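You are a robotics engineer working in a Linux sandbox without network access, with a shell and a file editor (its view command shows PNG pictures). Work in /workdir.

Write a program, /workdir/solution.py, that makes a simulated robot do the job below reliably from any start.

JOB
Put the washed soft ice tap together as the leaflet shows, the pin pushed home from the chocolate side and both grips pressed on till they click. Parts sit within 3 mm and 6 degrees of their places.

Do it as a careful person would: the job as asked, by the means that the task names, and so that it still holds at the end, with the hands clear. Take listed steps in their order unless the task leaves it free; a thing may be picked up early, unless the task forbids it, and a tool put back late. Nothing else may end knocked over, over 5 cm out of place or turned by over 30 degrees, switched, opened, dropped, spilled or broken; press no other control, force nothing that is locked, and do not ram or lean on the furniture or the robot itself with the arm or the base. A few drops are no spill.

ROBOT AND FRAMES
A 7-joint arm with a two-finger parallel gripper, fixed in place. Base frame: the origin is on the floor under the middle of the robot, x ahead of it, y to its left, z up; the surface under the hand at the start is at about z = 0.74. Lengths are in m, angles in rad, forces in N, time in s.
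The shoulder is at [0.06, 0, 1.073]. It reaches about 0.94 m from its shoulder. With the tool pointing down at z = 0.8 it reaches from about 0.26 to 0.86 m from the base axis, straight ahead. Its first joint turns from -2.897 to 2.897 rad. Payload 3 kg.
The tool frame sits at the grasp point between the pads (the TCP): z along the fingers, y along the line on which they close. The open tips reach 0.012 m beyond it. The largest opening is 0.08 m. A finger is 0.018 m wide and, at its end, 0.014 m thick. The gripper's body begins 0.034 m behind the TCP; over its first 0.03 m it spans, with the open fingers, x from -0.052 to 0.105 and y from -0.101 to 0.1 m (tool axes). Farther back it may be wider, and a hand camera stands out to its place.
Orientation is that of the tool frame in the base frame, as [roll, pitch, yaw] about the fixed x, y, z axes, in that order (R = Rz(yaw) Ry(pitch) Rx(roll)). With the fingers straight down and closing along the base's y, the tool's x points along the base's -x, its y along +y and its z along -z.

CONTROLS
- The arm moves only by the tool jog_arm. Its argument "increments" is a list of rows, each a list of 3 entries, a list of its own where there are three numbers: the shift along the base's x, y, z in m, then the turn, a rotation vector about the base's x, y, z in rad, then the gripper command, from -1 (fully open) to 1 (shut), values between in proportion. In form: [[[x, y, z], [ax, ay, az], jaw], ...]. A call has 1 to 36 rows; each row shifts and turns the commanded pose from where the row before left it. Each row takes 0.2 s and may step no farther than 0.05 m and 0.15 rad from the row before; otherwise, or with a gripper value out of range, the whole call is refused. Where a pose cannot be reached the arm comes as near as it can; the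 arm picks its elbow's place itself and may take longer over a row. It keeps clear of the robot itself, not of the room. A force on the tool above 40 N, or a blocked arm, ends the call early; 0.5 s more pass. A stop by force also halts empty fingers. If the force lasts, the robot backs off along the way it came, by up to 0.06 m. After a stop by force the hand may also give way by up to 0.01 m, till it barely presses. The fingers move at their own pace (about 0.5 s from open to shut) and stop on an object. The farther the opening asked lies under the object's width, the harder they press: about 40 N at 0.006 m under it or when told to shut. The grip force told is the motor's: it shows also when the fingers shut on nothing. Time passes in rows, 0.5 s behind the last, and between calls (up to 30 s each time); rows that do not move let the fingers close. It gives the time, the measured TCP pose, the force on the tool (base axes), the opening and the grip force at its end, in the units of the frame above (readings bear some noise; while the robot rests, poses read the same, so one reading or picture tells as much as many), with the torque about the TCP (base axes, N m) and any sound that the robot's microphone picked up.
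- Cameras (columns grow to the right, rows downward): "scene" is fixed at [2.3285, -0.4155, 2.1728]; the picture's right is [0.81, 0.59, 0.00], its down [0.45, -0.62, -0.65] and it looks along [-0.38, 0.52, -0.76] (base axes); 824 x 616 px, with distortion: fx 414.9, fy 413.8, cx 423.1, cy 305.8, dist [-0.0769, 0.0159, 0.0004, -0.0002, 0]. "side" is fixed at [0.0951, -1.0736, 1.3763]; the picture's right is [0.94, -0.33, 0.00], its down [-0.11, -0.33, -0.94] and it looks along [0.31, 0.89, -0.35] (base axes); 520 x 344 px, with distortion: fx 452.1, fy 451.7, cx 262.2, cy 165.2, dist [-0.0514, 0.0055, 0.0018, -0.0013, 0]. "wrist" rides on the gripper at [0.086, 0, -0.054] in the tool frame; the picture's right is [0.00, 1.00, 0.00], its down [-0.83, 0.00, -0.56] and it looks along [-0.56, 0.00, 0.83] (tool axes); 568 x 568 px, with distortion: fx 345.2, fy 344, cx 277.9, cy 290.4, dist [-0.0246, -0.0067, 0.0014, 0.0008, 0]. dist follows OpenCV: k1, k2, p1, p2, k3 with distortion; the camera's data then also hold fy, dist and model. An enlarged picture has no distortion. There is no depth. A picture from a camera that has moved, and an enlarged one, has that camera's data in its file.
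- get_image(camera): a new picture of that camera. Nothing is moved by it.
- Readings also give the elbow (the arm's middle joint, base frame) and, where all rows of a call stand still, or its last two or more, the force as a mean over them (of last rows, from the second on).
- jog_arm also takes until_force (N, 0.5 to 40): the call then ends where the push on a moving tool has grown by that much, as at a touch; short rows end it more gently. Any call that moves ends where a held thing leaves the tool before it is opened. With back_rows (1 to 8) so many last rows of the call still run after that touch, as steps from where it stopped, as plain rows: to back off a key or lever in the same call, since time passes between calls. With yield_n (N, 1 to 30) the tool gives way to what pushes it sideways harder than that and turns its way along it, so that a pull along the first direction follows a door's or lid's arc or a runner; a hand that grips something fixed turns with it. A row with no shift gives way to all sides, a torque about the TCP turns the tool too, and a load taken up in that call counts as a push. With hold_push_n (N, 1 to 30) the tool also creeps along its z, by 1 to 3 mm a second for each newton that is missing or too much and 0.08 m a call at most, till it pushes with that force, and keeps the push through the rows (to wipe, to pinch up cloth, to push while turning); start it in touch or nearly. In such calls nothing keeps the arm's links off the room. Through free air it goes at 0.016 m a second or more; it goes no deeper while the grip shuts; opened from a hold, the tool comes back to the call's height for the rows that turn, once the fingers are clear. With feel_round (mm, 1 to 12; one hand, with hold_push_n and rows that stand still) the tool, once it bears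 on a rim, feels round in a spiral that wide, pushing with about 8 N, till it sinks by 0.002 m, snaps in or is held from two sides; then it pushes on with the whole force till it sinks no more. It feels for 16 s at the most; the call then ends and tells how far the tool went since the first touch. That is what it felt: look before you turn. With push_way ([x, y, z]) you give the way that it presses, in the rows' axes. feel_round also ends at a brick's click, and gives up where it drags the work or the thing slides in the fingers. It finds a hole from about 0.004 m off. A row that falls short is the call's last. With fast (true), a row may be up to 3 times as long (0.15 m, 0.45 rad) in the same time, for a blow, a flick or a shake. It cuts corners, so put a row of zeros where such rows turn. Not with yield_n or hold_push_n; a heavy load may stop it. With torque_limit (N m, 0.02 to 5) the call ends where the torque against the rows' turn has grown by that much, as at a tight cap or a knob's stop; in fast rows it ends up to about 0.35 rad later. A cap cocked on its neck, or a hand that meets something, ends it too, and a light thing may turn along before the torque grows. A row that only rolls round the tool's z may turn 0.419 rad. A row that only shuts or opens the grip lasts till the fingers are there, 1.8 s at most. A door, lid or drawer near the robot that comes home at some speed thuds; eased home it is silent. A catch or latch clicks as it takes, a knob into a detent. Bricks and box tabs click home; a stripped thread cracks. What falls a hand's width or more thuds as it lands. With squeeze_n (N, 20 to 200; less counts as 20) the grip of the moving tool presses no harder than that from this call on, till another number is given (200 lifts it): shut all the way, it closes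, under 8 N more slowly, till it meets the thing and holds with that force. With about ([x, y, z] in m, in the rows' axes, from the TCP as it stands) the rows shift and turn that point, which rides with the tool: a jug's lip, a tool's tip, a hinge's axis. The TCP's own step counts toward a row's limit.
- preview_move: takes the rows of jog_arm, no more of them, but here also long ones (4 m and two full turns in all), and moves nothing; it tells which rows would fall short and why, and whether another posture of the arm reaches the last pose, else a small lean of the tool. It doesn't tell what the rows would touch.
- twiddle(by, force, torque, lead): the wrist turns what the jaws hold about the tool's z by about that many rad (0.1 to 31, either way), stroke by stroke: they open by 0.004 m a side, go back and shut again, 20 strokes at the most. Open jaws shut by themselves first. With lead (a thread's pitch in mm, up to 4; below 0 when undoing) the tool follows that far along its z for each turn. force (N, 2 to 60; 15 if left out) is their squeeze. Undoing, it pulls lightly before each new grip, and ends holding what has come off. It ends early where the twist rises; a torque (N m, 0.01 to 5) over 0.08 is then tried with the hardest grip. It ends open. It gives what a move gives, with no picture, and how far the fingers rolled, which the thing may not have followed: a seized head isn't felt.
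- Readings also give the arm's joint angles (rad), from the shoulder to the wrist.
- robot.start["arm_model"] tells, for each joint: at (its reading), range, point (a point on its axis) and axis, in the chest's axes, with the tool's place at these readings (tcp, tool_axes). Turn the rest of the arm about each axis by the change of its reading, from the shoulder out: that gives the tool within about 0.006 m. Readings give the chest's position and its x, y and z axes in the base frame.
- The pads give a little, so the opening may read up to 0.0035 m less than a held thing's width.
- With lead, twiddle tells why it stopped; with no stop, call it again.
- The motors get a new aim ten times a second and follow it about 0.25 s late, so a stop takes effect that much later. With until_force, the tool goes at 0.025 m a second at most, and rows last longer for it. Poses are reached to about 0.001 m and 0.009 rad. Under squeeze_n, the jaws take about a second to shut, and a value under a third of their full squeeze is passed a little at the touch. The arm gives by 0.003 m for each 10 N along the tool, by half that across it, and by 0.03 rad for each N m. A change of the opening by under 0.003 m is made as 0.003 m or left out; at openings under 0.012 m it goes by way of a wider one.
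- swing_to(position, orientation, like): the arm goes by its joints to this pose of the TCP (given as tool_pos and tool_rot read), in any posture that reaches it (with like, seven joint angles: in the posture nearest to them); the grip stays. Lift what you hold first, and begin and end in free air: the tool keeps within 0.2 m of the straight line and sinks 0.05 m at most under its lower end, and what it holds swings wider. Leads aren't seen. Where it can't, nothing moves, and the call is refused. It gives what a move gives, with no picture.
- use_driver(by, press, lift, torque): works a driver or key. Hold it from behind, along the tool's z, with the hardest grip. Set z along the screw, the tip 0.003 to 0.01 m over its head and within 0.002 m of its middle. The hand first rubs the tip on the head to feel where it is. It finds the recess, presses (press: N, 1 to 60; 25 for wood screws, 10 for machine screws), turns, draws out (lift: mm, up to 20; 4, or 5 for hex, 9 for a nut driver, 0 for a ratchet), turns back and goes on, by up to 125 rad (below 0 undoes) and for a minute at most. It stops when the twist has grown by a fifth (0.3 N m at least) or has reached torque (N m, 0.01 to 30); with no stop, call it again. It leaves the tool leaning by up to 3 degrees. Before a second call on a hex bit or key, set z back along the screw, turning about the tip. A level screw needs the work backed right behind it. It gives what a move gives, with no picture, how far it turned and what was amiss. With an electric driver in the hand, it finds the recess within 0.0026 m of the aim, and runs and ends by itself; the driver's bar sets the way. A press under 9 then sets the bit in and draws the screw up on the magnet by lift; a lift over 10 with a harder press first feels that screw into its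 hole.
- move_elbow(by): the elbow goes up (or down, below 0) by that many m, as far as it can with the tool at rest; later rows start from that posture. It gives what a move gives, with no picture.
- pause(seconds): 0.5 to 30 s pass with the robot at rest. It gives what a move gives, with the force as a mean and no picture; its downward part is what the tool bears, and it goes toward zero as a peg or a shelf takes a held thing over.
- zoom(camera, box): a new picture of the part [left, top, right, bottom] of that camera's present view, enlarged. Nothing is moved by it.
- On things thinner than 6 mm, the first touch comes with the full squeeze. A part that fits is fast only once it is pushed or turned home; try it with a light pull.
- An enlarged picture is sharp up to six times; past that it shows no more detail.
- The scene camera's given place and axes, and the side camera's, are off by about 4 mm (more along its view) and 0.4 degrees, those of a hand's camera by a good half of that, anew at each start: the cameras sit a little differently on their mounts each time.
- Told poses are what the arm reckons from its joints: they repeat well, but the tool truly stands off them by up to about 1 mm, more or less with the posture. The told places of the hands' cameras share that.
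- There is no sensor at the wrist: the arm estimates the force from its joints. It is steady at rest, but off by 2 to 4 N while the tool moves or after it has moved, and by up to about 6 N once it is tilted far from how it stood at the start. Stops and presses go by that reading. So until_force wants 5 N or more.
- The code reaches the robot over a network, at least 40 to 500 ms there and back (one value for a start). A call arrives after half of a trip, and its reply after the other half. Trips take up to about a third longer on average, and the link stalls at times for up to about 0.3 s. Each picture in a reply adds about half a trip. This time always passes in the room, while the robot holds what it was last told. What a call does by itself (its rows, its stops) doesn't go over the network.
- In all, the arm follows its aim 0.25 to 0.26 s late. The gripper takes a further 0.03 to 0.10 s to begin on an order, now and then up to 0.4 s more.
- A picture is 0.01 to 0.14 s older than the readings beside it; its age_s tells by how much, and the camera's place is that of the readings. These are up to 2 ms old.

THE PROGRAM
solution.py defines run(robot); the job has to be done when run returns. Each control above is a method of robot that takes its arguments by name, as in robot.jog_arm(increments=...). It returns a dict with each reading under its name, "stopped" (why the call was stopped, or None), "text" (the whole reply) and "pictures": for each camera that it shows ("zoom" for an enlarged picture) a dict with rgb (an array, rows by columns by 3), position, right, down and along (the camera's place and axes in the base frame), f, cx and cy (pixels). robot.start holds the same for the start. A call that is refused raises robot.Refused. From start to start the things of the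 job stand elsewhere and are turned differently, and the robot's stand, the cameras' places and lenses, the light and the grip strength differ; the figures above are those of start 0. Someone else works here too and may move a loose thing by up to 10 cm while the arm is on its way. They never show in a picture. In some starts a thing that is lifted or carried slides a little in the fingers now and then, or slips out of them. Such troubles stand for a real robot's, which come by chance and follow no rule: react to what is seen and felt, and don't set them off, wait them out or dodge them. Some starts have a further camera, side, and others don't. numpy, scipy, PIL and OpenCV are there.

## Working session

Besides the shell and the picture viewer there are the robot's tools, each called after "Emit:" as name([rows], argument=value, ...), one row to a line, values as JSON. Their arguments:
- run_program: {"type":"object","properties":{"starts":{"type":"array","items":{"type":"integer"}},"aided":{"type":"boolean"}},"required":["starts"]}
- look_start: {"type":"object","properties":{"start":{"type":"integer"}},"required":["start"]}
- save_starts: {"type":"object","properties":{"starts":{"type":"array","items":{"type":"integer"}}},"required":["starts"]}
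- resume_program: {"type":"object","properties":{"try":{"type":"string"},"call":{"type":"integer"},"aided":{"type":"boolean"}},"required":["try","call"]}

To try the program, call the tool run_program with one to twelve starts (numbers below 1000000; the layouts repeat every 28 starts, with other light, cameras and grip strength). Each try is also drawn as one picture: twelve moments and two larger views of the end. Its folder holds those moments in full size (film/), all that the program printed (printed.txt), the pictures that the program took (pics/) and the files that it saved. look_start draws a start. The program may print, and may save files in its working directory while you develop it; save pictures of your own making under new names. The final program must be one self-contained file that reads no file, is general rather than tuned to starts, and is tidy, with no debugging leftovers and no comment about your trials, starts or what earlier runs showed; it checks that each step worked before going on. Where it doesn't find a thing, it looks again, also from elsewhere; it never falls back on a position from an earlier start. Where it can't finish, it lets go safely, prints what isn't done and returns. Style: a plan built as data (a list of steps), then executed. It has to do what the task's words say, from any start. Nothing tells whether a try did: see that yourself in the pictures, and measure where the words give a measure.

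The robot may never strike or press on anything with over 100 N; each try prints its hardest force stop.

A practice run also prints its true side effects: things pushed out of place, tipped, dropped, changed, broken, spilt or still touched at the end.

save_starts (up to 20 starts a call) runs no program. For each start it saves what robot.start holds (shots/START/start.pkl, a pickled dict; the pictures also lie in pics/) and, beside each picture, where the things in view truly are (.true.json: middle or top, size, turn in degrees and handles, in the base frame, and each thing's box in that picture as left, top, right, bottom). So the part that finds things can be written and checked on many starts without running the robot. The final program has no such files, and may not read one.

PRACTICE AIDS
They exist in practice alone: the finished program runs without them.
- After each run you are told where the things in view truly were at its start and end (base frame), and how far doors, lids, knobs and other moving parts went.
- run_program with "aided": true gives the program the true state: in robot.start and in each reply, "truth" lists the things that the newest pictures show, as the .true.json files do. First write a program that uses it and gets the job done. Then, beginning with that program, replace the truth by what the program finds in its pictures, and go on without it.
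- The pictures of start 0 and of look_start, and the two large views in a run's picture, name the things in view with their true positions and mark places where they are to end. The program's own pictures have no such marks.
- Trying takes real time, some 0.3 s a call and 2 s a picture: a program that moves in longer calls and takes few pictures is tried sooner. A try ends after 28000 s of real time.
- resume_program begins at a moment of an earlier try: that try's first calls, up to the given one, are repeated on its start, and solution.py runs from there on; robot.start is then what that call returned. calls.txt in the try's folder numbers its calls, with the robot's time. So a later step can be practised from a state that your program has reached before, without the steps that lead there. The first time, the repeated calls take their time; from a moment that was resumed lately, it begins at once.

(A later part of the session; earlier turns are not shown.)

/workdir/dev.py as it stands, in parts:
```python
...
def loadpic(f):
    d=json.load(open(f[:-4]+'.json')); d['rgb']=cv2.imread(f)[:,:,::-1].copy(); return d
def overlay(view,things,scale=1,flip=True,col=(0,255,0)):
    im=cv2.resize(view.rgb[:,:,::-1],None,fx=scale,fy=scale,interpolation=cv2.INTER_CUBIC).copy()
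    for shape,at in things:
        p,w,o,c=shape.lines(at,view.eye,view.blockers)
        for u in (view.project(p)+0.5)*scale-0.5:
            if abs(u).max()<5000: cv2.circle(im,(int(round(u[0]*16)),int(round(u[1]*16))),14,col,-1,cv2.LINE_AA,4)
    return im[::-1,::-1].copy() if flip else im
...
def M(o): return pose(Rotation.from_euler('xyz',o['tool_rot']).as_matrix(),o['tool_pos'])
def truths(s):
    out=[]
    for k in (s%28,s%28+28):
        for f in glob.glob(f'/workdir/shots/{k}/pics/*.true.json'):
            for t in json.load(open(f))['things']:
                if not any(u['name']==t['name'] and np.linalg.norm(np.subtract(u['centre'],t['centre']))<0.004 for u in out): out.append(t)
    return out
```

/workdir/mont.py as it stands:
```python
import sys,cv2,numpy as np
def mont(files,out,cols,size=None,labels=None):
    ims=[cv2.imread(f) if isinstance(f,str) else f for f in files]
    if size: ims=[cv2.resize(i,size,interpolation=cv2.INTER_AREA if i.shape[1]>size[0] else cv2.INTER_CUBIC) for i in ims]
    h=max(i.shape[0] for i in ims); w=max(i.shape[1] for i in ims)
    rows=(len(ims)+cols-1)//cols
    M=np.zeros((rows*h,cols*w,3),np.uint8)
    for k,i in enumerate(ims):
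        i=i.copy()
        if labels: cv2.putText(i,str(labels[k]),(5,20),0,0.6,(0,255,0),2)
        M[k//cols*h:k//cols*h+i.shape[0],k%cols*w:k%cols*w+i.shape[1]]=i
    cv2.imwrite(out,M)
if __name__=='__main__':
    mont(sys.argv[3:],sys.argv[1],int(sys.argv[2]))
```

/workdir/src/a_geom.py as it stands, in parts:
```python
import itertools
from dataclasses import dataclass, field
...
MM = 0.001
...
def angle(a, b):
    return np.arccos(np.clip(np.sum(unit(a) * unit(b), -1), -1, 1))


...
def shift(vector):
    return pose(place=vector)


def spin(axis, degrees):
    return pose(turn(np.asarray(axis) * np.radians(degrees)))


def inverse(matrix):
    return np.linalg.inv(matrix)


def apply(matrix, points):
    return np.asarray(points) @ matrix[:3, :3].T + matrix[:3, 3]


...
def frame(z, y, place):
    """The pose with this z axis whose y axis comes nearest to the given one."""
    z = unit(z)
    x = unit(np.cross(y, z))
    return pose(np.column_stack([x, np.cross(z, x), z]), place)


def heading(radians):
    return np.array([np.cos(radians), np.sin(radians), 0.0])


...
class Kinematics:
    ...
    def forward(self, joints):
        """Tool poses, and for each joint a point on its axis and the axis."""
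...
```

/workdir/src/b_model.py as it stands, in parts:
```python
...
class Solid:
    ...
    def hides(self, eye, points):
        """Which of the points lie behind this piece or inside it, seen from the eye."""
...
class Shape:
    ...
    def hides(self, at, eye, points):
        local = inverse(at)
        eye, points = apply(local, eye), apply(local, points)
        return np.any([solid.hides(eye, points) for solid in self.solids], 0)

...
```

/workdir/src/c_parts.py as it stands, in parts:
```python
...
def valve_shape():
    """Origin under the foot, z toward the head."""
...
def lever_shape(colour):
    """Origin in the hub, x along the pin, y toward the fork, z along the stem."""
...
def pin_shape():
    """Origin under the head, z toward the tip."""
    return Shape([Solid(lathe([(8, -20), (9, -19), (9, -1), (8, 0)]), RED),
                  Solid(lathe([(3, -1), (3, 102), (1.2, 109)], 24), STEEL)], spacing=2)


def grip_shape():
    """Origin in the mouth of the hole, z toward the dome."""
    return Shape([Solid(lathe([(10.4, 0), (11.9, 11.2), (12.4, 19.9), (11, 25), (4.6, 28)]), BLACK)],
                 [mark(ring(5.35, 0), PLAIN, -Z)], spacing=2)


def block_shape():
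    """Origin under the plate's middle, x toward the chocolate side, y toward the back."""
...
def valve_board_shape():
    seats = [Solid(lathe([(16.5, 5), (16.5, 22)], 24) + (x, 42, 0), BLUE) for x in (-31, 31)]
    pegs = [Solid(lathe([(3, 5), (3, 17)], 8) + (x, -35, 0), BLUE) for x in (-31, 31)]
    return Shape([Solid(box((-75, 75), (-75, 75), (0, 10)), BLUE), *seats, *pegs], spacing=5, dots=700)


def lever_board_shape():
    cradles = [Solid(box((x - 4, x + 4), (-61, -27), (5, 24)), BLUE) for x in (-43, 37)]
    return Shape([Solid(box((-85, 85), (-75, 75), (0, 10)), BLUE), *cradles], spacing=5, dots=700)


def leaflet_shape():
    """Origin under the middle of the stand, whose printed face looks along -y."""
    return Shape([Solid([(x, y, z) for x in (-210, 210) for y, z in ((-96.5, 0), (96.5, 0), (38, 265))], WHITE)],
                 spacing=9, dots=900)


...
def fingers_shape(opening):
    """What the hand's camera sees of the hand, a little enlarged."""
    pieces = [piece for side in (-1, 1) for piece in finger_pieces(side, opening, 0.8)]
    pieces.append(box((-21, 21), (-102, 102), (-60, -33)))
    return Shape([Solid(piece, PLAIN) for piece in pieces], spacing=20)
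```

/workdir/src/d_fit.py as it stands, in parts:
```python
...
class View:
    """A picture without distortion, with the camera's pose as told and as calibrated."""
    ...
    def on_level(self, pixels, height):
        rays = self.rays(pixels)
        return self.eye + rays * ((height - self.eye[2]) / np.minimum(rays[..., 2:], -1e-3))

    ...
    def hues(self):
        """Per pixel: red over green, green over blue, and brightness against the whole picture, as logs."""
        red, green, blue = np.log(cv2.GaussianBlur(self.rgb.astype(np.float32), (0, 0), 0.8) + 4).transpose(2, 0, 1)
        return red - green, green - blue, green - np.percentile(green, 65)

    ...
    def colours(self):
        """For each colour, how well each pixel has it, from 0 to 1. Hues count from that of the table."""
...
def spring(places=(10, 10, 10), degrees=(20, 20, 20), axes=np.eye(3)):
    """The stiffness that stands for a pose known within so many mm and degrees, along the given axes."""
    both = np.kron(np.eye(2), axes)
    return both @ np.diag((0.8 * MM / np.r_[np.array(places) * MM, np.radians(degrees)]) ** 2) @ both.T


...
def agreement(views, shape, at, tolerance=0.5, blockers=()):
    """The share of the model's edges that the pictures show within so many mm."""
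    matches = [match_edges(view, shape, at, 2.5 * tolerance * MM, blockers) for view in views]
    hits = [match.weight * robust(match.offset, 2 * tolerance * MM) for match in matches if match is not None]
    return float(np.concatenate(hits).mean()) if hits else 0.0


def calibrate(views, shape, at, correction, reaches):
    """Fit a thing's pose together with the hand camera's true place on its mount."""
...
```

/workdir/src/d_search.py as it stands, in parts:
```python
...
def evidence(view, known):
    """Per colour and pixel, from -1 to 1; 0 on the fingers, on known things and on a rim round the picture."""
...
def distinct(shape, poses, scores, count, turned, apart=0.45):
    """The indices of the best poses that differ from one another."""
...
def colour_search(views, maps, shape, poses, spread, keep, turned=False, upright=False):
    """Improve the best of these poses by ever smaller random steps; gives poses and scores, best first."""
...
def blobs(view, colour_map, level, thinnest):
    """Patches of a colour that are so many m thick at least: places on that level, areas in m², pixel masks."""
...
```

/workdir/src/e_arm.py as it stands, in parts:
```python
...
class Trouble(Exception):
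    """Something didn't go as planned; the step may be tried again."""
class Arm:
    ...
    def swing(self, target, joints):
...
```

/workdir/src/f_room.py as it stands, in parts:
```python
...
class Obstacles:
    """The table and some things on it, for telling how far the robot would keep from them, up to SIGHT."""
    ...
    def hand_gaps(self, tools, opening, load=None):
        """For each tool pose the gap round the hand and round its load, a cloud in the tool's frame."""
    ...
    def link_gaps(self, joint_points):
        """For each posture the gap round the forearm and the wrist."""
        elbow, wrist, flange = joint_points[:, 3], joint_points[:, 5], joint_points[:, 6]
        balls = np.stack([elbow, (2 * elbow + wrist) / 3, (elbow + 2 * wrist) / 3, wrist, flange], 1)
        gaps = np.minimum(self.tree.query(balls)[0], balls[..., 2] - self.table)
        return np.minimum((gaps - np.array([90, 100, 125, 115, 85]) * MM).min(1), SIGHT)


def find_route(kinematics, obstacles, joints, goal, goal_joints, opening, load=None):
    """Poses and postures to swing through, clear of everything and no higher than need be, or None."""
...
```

View /workdir/v/a.png

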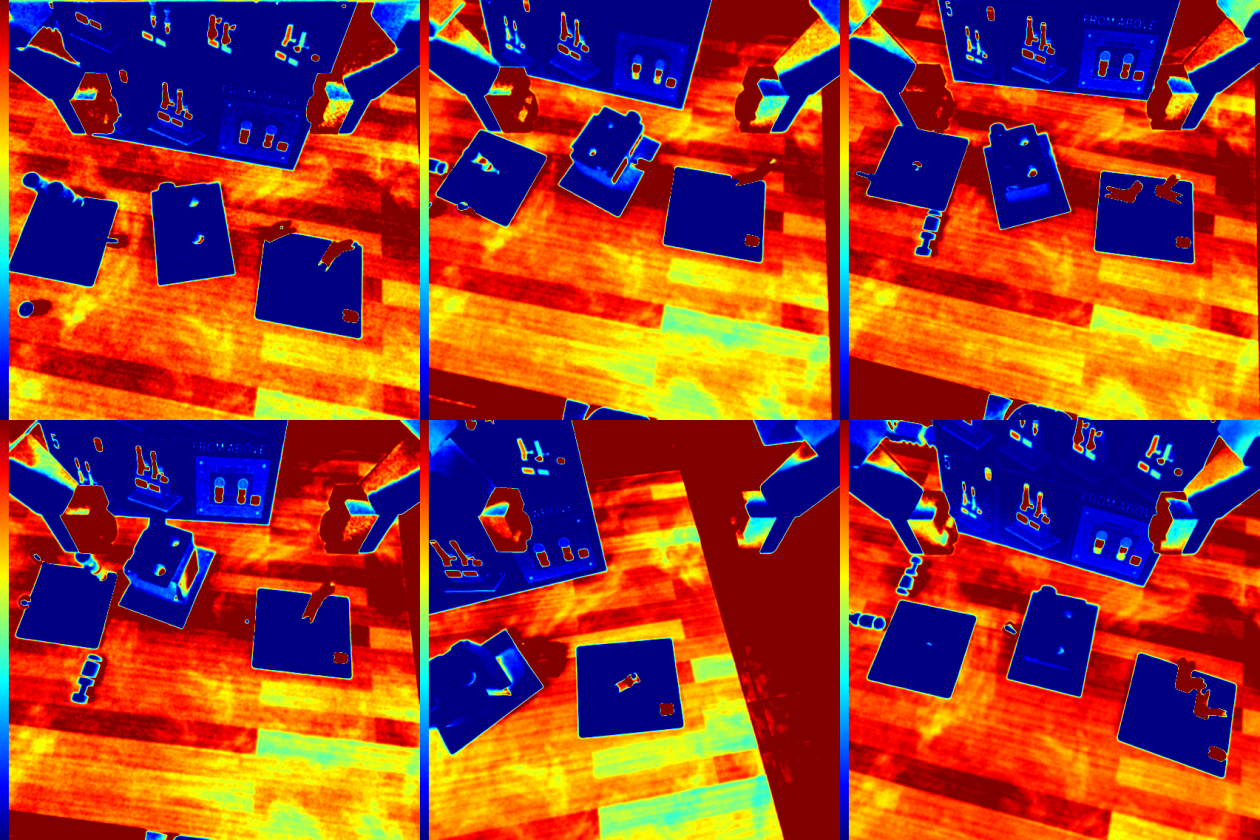

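```bash
cd /workdir; cat >> src/c_parts.py <<'E'


@dataclass(frozen=True, eq=False)
class Kind:
    """A sort of thing: its model, the colour that it is found by, and whether it is turned about its z."""
    name: str
    shape: Shape
    colour: int
    turned: bool = False


@dataclass(eq=False)
class Thing:
    kind: Kind
    at: np.ndarray

    @property
    def middle(self):
        return apply(self.at, self.kind.shape.middle)


LEAFLET = Kind("leaflet", leaflet_shape(), WHITE)
BLOCK = Kind("tap block", block_shape(), WHITE)
LEVER_BOARD = Kind("lever board", lever_board_shape(), BLUE)
VALVE_BOARD = Kind("valve board", valve_board_shape(), BLUE)
VALVE = Kind("valve", valve_shape(), WHITE, turned=True)
VANILLA = Kind("vanilla lever", lever_shape(YELLOW), YELLOW)
CHOCOLATE = Kind("chocolate lever", lever_shape(BROWN), BROWN)
PIN = Kind("pin", pin_shape(), RED, turned=True)
GRIP = Kind("grip", grip_shape(), BLACK, turned=True)
E
cat > src/g_scene.py <<'E'


# ---------------------------------------------------------------- what stands where


def placed(things):
    return [(thing.kind.shape, thing.at) for thing in things]


def find_standing(views, kind, level, known):
    """The pose and the edge agreement of a big thing that stands on the table, or None."""
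    shape, maps = kind.shape, [evidence(view, known) for view in views]
    places = [place for view, colours in zip(views, maps)
              for place, area, _ in blobs(view, colours[kind.colour], level + shape.middle[2] / 2, 12 * MM)[:3]
              if area > 0.12 * shape.mean_outline and np.linalg.norm(place[:2]) < 1.15]
    steps = 0.35 * shape.radius * np.array([-1, 0, 1])
    seeds = [shift((place[0] + x, place[1] + y, level)) @ spin(Z, yaw)
             for place, x, y, yaw in itertools.product(places, steps, steps, range(0, 360, 20))]
    if kind is LEAFLET:
        seeds = [seed for seed in seeds if angle(seed[:3, 1], seed[:3, 3] * (1, 1, 0)) < 1.0]
    if not seeds:
        return None
    poses, scores = colour_search(views, maps, shape, seeds, 0.12 * shape.radius, 8, upright=True)
    poses = poses[scores > max(0.75 * scores[0], 0.1)]
    if kind.colour == BLUE and len(poses):
        poses = np.array([at @ spin(Z, yaw) for at in poses for yaw in range(0, 360, 90)])
        poses = poses[distinct(shape, poses, -np.arange(len(poses), dtype=float), 8, False)]
    flat = spring((10, 10, 1), (0.2, 0.2, 10))
    fits = [fit(views, shape, at, (9, 6, 4, 2.5), flat, blockers=known) for at in poses]
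    return max(((at, agreement(views, shape, at, 1.5, known)) for at in fits), key=lambda f: f[1], default=None)


class Scene:
    """What is known of the things on the table, and the moves that go by it."""

    def __init__(self, arm):
        self.arm, self.kinematics = arm, arm.kinematics
        self.things, self.overview = [], []
        self.table, self.correction = 0.74, np.eye(4)
        self.held = None
        pixels = np.mgrid[0:arm.lens.size[0]:4, 0:arm.lens.size[1]:4].reshape(2, -1).T
        under = np.linalg.norm((arm.lens.on_level(pixels, self.table) - arm.tool[:3, 3])[:, :2], axis=1) < 0.13
        self.tint = [np.median(hue[pixels[under, 1], pixels[under, 0]]) for hue in arm.lens.hues[:2]]

    def the(self, kind):
        return next((thing for thing in self.things if thing.kind is kind), None)

    def others(self, *things):
        return placed(thing for thing in self.things if thing not in things)

    def obstacles(self, *but):
        return Obstacles(self.table, self.others(*but))

    @property
    def load(self):
        return None if self.held is None else apply(self.held.at, self.held.kind.shape.cloud[::6])

    def travel(self, goal, joints):
        """Swing to a pose on a route that is clear of everything known."""
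        route = find_route(self.kinematics, self.obstacles(), self.arm.joints, goal, joints, self.arm.width, self.load)
        if route is None:
            raise Trouble("no clear way for the arm")
        for tool, posture in route:
            self.arm.swing(tool, posture)

    def view(self, middle=None, radius=0.0):
        """A picture from where the hand is, enlarged round a place if one is given."""
        rim = None if middle is None else middle + radius * np.vstack([np.eye(3), -np.eye(3)]) @ self.camera[:3, :3].T
        view = View(self.arm.picture(rim), self.correction, self.tint)
        view.blockers = [(fingers_shape(round(self.arm.width, 3)), self.arm.tool)]
        return view

    @property
    def camera(self):
        return self.arm.tool @ self.arm.mount

    def aimed_at(self, target, distance, bearing, tilt):
        """The tool pose whose camera looks at the target along this bearing, so far off the vertical."""
        along = heading(bearing) * np.sin(tilt) - Z * np.cos(tilt)
        down = heading(bearing) * np.cos(tilt) + Z * np.sin(tilt)
        return frame(along, down, target - distance * along) @ inverse(self.arm.mount)

    def look(self, target, radius, distance, earlier=(), along=None, subject=()):
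        """Take a picture of a place from a free line of sight that differs from earlier ones, or lies along a way."""
        choices = list(itertools.product((1, 1.3), np.radians(np.arange(0, 360, 22.5)), np.radians((15, 30, 42, 54))))
        tools = np.array([self.aimed_at(target, far * distance, bearing, tilt) for far, bearing, tilt in choices])
        eyes = (tools @ self.arm.mount)[:, :3, 3]
        postures, margins = self.kinematics.postures(tools)
        merits = 2 * np.minimum(margins, 0.3) - 0.12 * np.abs(postures - self.arm.joints).sum(1)
        merits -= [2 * (far - 1) + abs(tilt - 0.6) for far, _, tilt in choices]
        if earlier:
            merits += 3 * np.min([np.minimum(angle(eyes - target, view.eye - target), 1.0) for view in earlier], 0)
        if along is not None:
            merits -= 3 * angle(target - eyes, along)
        obstacles, others = self.obstacles(), self.others(*subject)
        usable = (margins > 0.08) & (obstacles.hand_gaps(tools, self.arm.width) > 20 * MM)
        usable &= obstacles.link_gaps(self.kinematics.forward(postures)[1]) > 15 * MM
        probes = target + 0.3 * radius * np.vstack([X, -X, Y, -Y, Z / 2, 0 * Z])
        for k in np.flatnonzero(usable):
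            merits[k] -= sum(4 * shape.hides(at, eyes[k], probes).mean() for shape, at in others
                             if np.linalg.norm(at[:3, 3] - target) < shape.radius + distance)
        for k in sorted(np.flatnonzero(usable), key=lambda k: -merits[k])[:3]:
            with suppress(Trouble):
                self.travel(tools[k], postures[k])
                return self.view(target, radius)
        raise Trouble("no place to look from")

    def look_over(self, bearing):
        """A picture of the whole table at this bearing, from high up."""
        for reach, tilt in ((0.65, 17), (0.6, 20), (0.55, 25)):
            target = self.kinematics.shoulder * (1, 1, 0) + reach * heading(bearing) + self.table * Z
            tool = self.aimed_at(target, 0.48, bearing, np.radians(tilt))
            postures, margins = self.kinematics.postures([tool])
            if margins[0] > 0.05:
                with suppress(Trouble):
                    self.travel(tool, postures[0])
                    self.overview.append(self.view())
                    return

    def bearing(self, place):
        way = np.asarray(place) - self.kinematics.shoulder
        return np.arctan2(way[..., 1], way[..., 0])

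    def first_bearing(self):
        """Where the blue boards show in the first pictures; failing that, where the hand is."""
        places = []
        for picture in self.arm.robot.start["pictures"].values():
            view = View(picture)
            places += [place for place, area, _ in blobs(view, view.colours[BLUE] - 0.5, self.table, 20 * MM)
                       if 0.004 < area < 0.04 and 0.4 < np.linalg.norm(place[:2]) < 0.95]
        bearings = self.bearing(places or [self.arm.tool[:3, 3]])
        return (bearings.min() + bearings.max()) / 2

    def find_fixtures(self):
        """Place the leaflet, the block and the boards by the overview."""
        self.things = [thing for thing in self.things if thing.kind not in FIXTURES]
        for kinds in ((LEAFLET,), (BLOCK,), (LEVER_BOARD, VALVE_BOARD), (LEVER_BOARD, VALVE_BOARD)):
            known = placed(thing for thing in self.things if thing.kind in FIXTURES)
            found = [(find_standing(self.overview, kind, self.table, known), kind) for kind in kinds if not self.the(kind)]
            found = [(result[1], result[0], kind) for result, kind in found if result]
            if found and max(found, key=lambda f: f[0])[0] > 0.2:
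                _, at, kind = max(found, key=lambda f: f[0])
                self.things.append(Thing(kind, at))

    def survey(self):
        """Look the table over till the block is found, and then to both sides of it."""
        first = self.first_bearing()
        for offset in (0, 0.45, -0.45, 0.9, -0.9, 1.35, -1.35):
            self.look_over(first + offset)
            self.find_fixtures()
            if self.the(BLOCK):
                break
        else:
            raise Trouble("the tap block is nowhere to be seen")
        middle = self.bearing(self.the(BLOCK).middle)
        for bearing in middle + np.array([0, 0.42, -0.42]):
            if np.abs(self.bearing([view.eye for view in self.overview]) - bearing).min() > 0.2:
                self.look_over(bearing)
        self.find_fixtures()

    def measure_block(self):
        """Look at the block from all round, which also shows how the camera truly sits on the hand."""
        block, views = self.the(BLOCK), []
        for _ in range(5):
            views.append(self.look(apply(block.at, (0, 0, 0.085)), 0.085, 0.24, views, subject=[block]))
        self.block_views = views
        block.at, self.correction = calibrate(views, BLOCK.shape, block.at, self.correction, (5, 3, 2, 1.5, 1, 0.7, 0.5, 0.4))
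        self.table = block.at[2, 3]
        for view in self.overview:
            view.pose = view.told @ self.correction
        self.find_fixtures_again = None


FIXTURES = (LEAFLET, BLOCK, LEVER_BOARD, VALVE_BOARD)
E
sed -i 's/^import itertools/import itertools\nfrom contextlib import suppress/' src/a_geom.py
cat > t8.py <<'E'
from dev import *
class R: pass
for s in range(10):
    st,L=pickle.load(open(f'runs/008_start{s}/survey.pkl','rb'))
    t0=time.time(); r=R(); r.start=st
    sc=Scene(Arm(r)); truth={t['name']:t for t in truths(s)}
    for sw,o in L:
        v=View(o['pictures']['wrist'],tint=sc.tint); v.blockers=[(fingers_shape(0.08),M(sw))]; sc.overview.append(v)
    sc.find_fixtures(); out=f'{s} {np.degrees(sc.first_bearing()-sc.bearing(sc.the(BLOCK).middle)):.0f}'
    for th in sc.things:
        t=[t for n,t in truth.items() if th.kind.name in n]; at=th.at
        e=(((at[:2,3]-t[0]['centre'][:2])*1000).round(),round((np.degrees(np.arctan2(at[1,0],at[0,0]))-t[0]['yaw']+180)%360-180,1)) if t else ('-','-')
        out+=f' | {th.kind.name[:5]} {agreement(sc.overview,th.kind.shape,at,1.5,sc.others(th)):.2f} {e[0]} {e[1]}'
    print(out,round(time.time()-t0,1))
E
python3 t8.py
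```

```text
0 -0 | leafl 0.57 - - | tap b 0.76 [0. 1.] -0.3 | lever 0.73 [-1.  1.] -0.1 | valve 0.59 - - 2.7
1 -4 | leafl 0.42 - - | tap b 0.79 [4. 6.] 0.3 | lever 0.72 - - | valve 0.59 [1. 6.] -0.1 2.5
2 1 | leafl 0.98 - - | tap b 0.74 [ 1. -3.] -0.3 | lever 0.62 - - | valve 0.54 - - 2.4
3 1 | leafl 0.64 - - | tap b 0.71 [-0. -2.] 0.1 | lever 0.72 [-1. -1.] -0.8 | valve 0.54 - - 2.3
4 -1 | leafl 0.45 - - | tap b 0.65 [-1. -2.] -2.0 | lever 0.74 [-1. -5.] 0.0 | valve 0.58 [-1. -3.] -90.1 2.5
5 -4 | leafl 0.67 - - | tap b 0.76 [ 0. -4.] -0.3 | lever 0.75 - - | valve 0.58 [ 2. -4.] -0.1 2.2
6 -3 | leafl 0.78 - - | tap b 0.70 [2. 3.] 0.4 | valve 0.62 [0. 3.] -0.1 | lever 0.68 [1. 2.] -0.5 2.0
7 -2 | leafl 0.57 - - | tap b 0.71 [ 0. -5.] -0.6 | lever 0.62 [-1. -4.] -0.1 | valve 0.57 [ 2. -5.] 0.5 2.5
8 -5 | leafl 0.38 - - | tap b 0.73 [-1.  4.] -0.5 | lever 0.52 [-3.  4.] -0.6 | valve 0.54 [-3.  4.] -90.2 2.2
9 -0 | leafl 0.57 - - | tap b 0.78 [ 3. -0.] 0.1 | valve 0.64 - - | lever 0.75 [ 2. -2.] -0.1 2.3
```

```bash
cd /workdir; df -h . | tail -1; python3 - <<'E'
s=open('src/g_scene.py').read()
s=s.replace('''        self.held = None
''','''        self.held, self.wary = None, True
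''',1)
s=s.replace('''        return Obstacles(self.table, self.others(*but))''','''        """While a part's place is in doubt, the whole table counts as high as the tallest part."""
        return Obstacles(self.table + (0.08 if self.wary else 0), self.others(*but))''')
open('src/g_scene.py','w').write(s)
E
cat > build.sh <<'E'
#!/bin/bash
# build.sh [dev tail files]
cd /workdir; cat src/[a-z]_*.py "$@" > solution.py; python3 -m py_compile solution.py && wc -l solution.py
E
chmod +x build.sh
cat > tail_data.py <<'E'

import pickle, time
class Spy:
    def __init__(s, robot):
        s.r, s.start, s.Refused, s.truth, s.n = robot, robot.start, robot.Refused, [], 0
        s.note(robot.start)
    def note(s, o):
        for t in o.get('truth') or []:
            s.truth = [u for u in s.truth if not (u['name'] == t['name'] and np.linalg.norm(np.subtract(u['centre'], t['centre'])) < 0.004)] + [t]
    def __getattr__(s, name):
        def call(**k):
            o = getattr(s.r, name)(**k); s.note(o); s.n += 1
            return o
        return call
def run(robot):
    robot = Spy(robot); arm = Arm(robot); sc = Scene(arm); log = []; t0=time.process_time()
    view = sc.view
    def spy_view(*a):
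        v = view(*a); log.append(dict(call=robot.n, tool=arm.tool, width=arm.width, tag=tag)); return v
    sc.view = spy_view
    tag = 'over'; sc.survey()
    tag = 'block'; sc.measure_block()
    rnd = np.random.default_rng(1)
    parts = [t for t in robot.truth if t['name'] in ('draw valve', 'vanilla lever', 'chocolate lever', 'pivot pin', 'lever grip')]
    for t in sorted(parts, key=lambda t: sc.bearing(t['centre'])):
        tag = t; views = []
        c = np.array(t['centre']) + np.r_[rnd.normal(size=2) * 0.008, 0]; c[2] = sc.table + 0.03
        for k in range(2):
            views.append(sc.look(c, 0.09 if 'pin' in t['name'] else 0.07, 0.22, views))
    pickle.dump(dict(log=log, things=[(t.kind.name, t.at) for t in sc.things], corr=sc.correction, tint=sc.tint, truth=robot.truth, table=sc.table, mounts=arm.mounts), open('data.pkl', 'wb'))
    print(len(parts), [t.kind.name[:5] for t in sc.things], round(sc.table,4), round(time.process_time()-t0))
E
./build.sh tail_data.py
```

```text
/dev/vda        252G  1.8G   80G   3% /
1151 solution.py
```

Emit:
run_program(starts=[0,1], aided=true)

```text
start 0: the program ran to its end; ended at 72 s after 44 calls; force stops 0; side effects: none; picture: runs/011_start0/film.png
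truly, at the start (base frame, m): soft ice tap block middle [0.642, 0.143, 0.8], turned -161.0 degrees; draw valve middle [0.664, 0.4, 0.789], turned -123.0 degrees; vanilla lever middle [0.667, -0.011, 0.789], turned -145.0 degrees; draw valve middle [0.656, 0.357, 0.789], turned 0.0 degrees; chocolate lever middle [0.639, -0.101, 0.789], turned 63.0 degrees; pivot pin middle [0.551, -0.081, 0.762], turned -90.0 degrees; lever grip middle [0.47, 0.372, 0.754], turned 79.0 degrees; lever grip middle [0.601, 0.272, 0.752], turned 166.0 degrees; lever board middle [0.595, -0.075, 0.752], turned -90.0 degrees
truly, at the end (base frame, m): soft ice tap block middle [0.642, 0.143, 0.8], turned -161.0 degrees; draw valve middle [0.664, 0.4, 0.789], turned -123.0 degrees; vanilla lever middle [0.667, -0.011, 0.789], turned -145.0 degrees; draw valve middle [0.656, 0.357, 0.789], turned 0.0 degrees; chocolate lever middle [0.639, -0.101, 0.789], turned 63.0 degrees; pivot pin middle [0.551, -0.081, 0.762], turned -90.0 degrees; lever grip middle [0.47, 0.372, 0.754], turned 79.0 degrees; lever grip middle [0.601, 0.272, 0.752], turned 166.0 degrees; valve board middle [0.595, 0.365, 0.751], turned -90.0 degrees; soft ice tap leaflet middle [0.896, 0.181, 0.873], turned -91.0 degrees
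7 ['leafl', 'tap b', 'lever', 'valve'] 0.7393 7

start 1: the program ran to its end; ended at 74 s after 44 calls; force stops 0; side effects: none; picture: runs/011_start1/film.png
truly, at the start (base frame, m): soft ice tap block middle [0.365, 0.644, 0.8], turned 54.0 degrees; draw valve middle [0.071, 0.759, 0.752], turned -136.0 degrees; vanilla lever middle [0.505, 0.454, 0.789], turned -55.0 degrees; draw valve middle [0.309, 0.764, 0.752], turned -45.0 degrees; chocolate lever middle [0.574, 0.434, 0.789], turned -139.0 degrees; pivot pin middle [0.473, 0.377, 0.762], turned -55.0 degrees; lever grip middle [0.145, 0.694, 0.764], turned -110.0 degrees; lever grip middle [0.197, 0.643, 0.764], turned -98.0 degrees; valve board middle [0.198, 0.714, 0.751], turned -45.0 degrees
truly, at the end (base frame, m): soft ice tap block middle [0.365, 0.644, 0.8], turned 54.0 degrees; draw valve middle [0.071, 0.759, 0.752], turned -136.0 degrees; vanilla lever middle [0.505, 0.454, 0.789], turned -55.0 degrees; draw valve middle [0.309, 0.764, 0.752], turned -45.0 degrees; chocolate lever middle [0.574, 0.434, 0.789], turned -139.0 degrees; pivot pin middle [0.473, 0.377, 0.762], turned -55.0 degrees; lever grip middle [0.145, 0.694, 0.764], turned -110.0 degrees; lever grip middle [0.197, 0.643, 0.764], turned -98.0 degrees; valve board middle [0.198, 0.714, 0.751], turned -45.0 degrees; green t-shirt middle [-0.137, 1.113, 0.772], its own corners (two of the hem, then the upper outer ends) [[-0.077, 1.06, 0.741], [-0.134, 1.105, 0.741], [-0.102, 1.217, 0.741], [-0.152, 1.02, 0.741]], the middle of its top edge [-0.18, 1.188, 0.745], 20% lying open
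7 ['leafl', 'tap b', 'lever', 'valve'] 0.738 7
```

```bash
cd /workdir; ls runs | tail -2; ls runs/011_start0 runs/011_start0/pics | head -30; head -5 runs/011_start0/calls.txt | cut -c1-200
```

```text
011_start0
011_start1
runs/011_start0:
calls.txt
data.pkl
film
film.png
pics
printed.txt
solution.py

runs/011_start0/pics:
000_scene.json
000_scene.png
000_side.json
000_side.png
000_wrist.json
000_wrist.png
002_wrist.json
002_wrist.png
004_wrist.json
004_wrist.png
007_wrist.json
007_wrist.png
010_zoom.json
010_zoom.png
013_zoom.json
013_zoom.png
015_zoom.json
015_zoom.png
018_zoom.json
018_zoom.png
1 2.2 s swing_to
2 2.4 s get_image
3 5.0 s swing_to
4 5.1 s get_image
5 8.1 s swing_to
```

```bash
cd /workdir; cat >> dev.py <<'E'
def dataset(s):
    d=sorted(glob.glob(f'/workdir/runs/*_start{s}/data.pkl'))[-1]; D=pickle.load(open(d,'rb')); d=os.path.dirname(d)
    for e in D['log']:
        f=glob.glob(f"{d}/pics/{e['call']:03d}_*.png")[0]
        v=View(loadpic(f),D['corr'],D['tint']); v.blockers=[(fingers_shape(round(e['width'],3)),e['tool'])]; v.tool=e['tool']; e['view']=v
    K={k.name:k for k in FIXTURES}; D['things']=[Thing(K[n],at) for n,at in D['things']]
    D['over']=[e['view'] for e in D['log'] if e['tag']=='over']; D['block']=[e['view'] for e in D['log'] if e['tag']=='block']
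    P=[e for e in D['log'] if isinstance(e['tag'],dict)]
    D['parts']=[(P[k]['tag'],[P[k]['view'],P[k+1]['view']]) for k in range(0,len(P),2)]
    return D
KINDS={'draw valve':VALVE,'vanilla lever':VANILLA,'chocolate lever':CHOCOLATE,'pivot pin':PIN,'lever grip':GRIP}
E
cat > t10.py <<'E'
from dev import *
D=dataset(0)
ims=[overlay(v,placed(D['things'])) for v in D['block']]
ims.append(cv2.resize(D['over'][0].rgb[370:490,70:190,::-1],(568,568),interpolation=cv2.INTER_CUBIC)[::-1,::-1])
for t,vs in D['parts'][:3]: ims+=[overlay(v,placed(D['things'])) for v in vs]
mont(ims,'v/a.png',4,size=(400,400))
E
python3 t10.py
```

```text
Traceback (most recent call last):
  File "/workdir/t10.py", line 2, in <module>
    D=dataset(0)
  File "/workdir/dev.py", line 31, in dataset
    f=glob.glob(f"{d}/pics/{e['call']:03d}_*.png")[0]
      ~~~~~~~~~~~~~~~~~~~~~~~~~~~~~~~~~~~~~~~~~~~~^^^
IndexError: list index out of range
```

View /workdir/v/a.png

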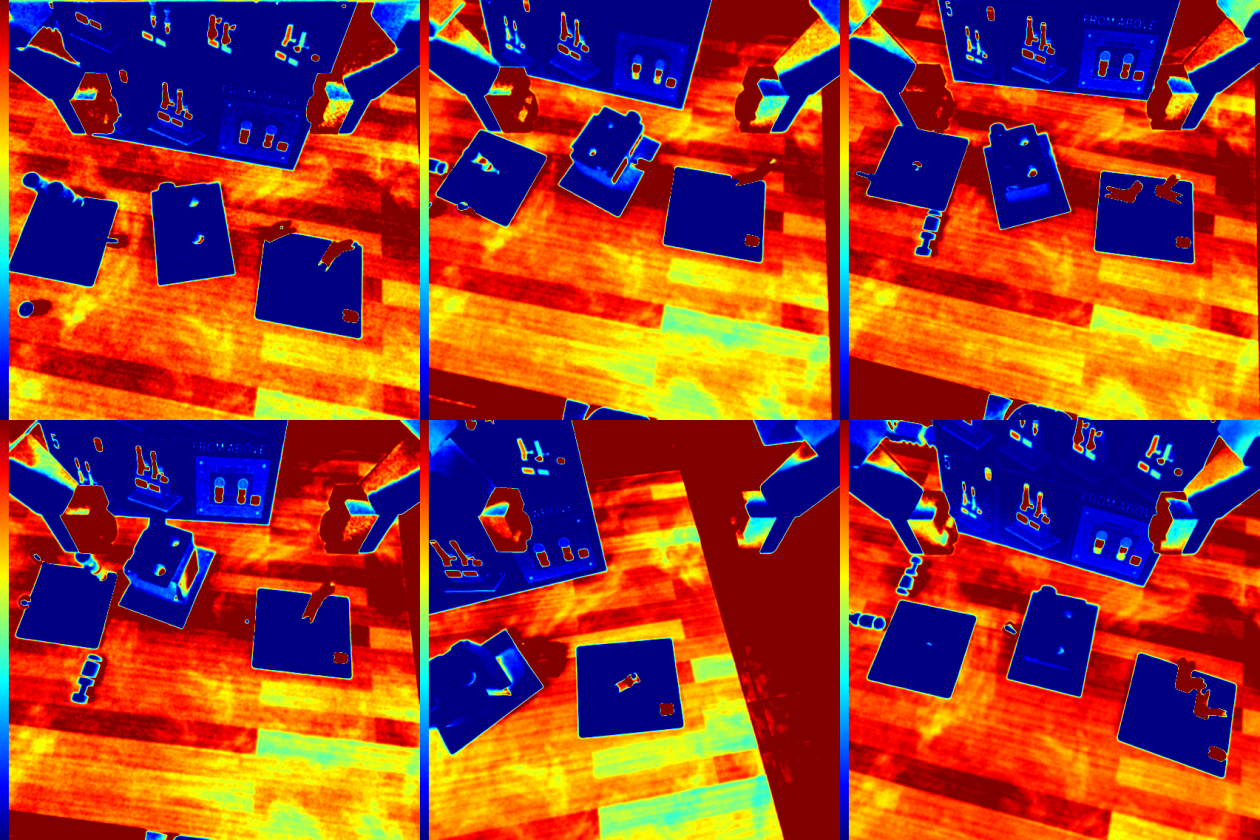

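```bash
cd /workdir; ls runs/011_start0/pics/*.png | xargs -n1 basename | tr '\n' ' '; python3 -c "
import pickle
D=pickle.load(open('runs/011_start0/data.pkl','rb')); print([e['call'] for e in D['log']])"
```

```text
000_scene.png 000_side.png 000_wrist.png 002_wrist.png 004_wrist.png 007_wrist.png 010_zoom.png 013_zoom.png 015_zoom.png 018_zoom.png 020_zoom.png 022_zoom.png 025_zoom.png 027_zoom.png 030_zoom.png 032_zoom.png 035_zoom.png 037_zoom.png 040_zoom.png 042_zoom.png 045_zoom.png 047_zoom.png 050_zoom.png 052_zoom.png 055_zoom.png [2, 4, 6, 8, 10, 12, 14, 16, 18, 20, 22, 24, 26, 28, 30, 32, 34, 36, 38, 40, 42, 44]
```

```bash
cd /workdir; python3 - <<'E'
s=open('dev.py').read()
s=s.replace('''    for e in D['log']:
        f=glob.glob(f"{d}/pics/{e['call']:03d}_*.png")[0]
''','''    for e,f in zip(D['log'],sorted(glob.glob(f"{d}/pics/*.png"))[-len(D['log']):]):
''')
open('dev.py','w').write(s)
E
python3 t10.py
```

```text
(no output)
```

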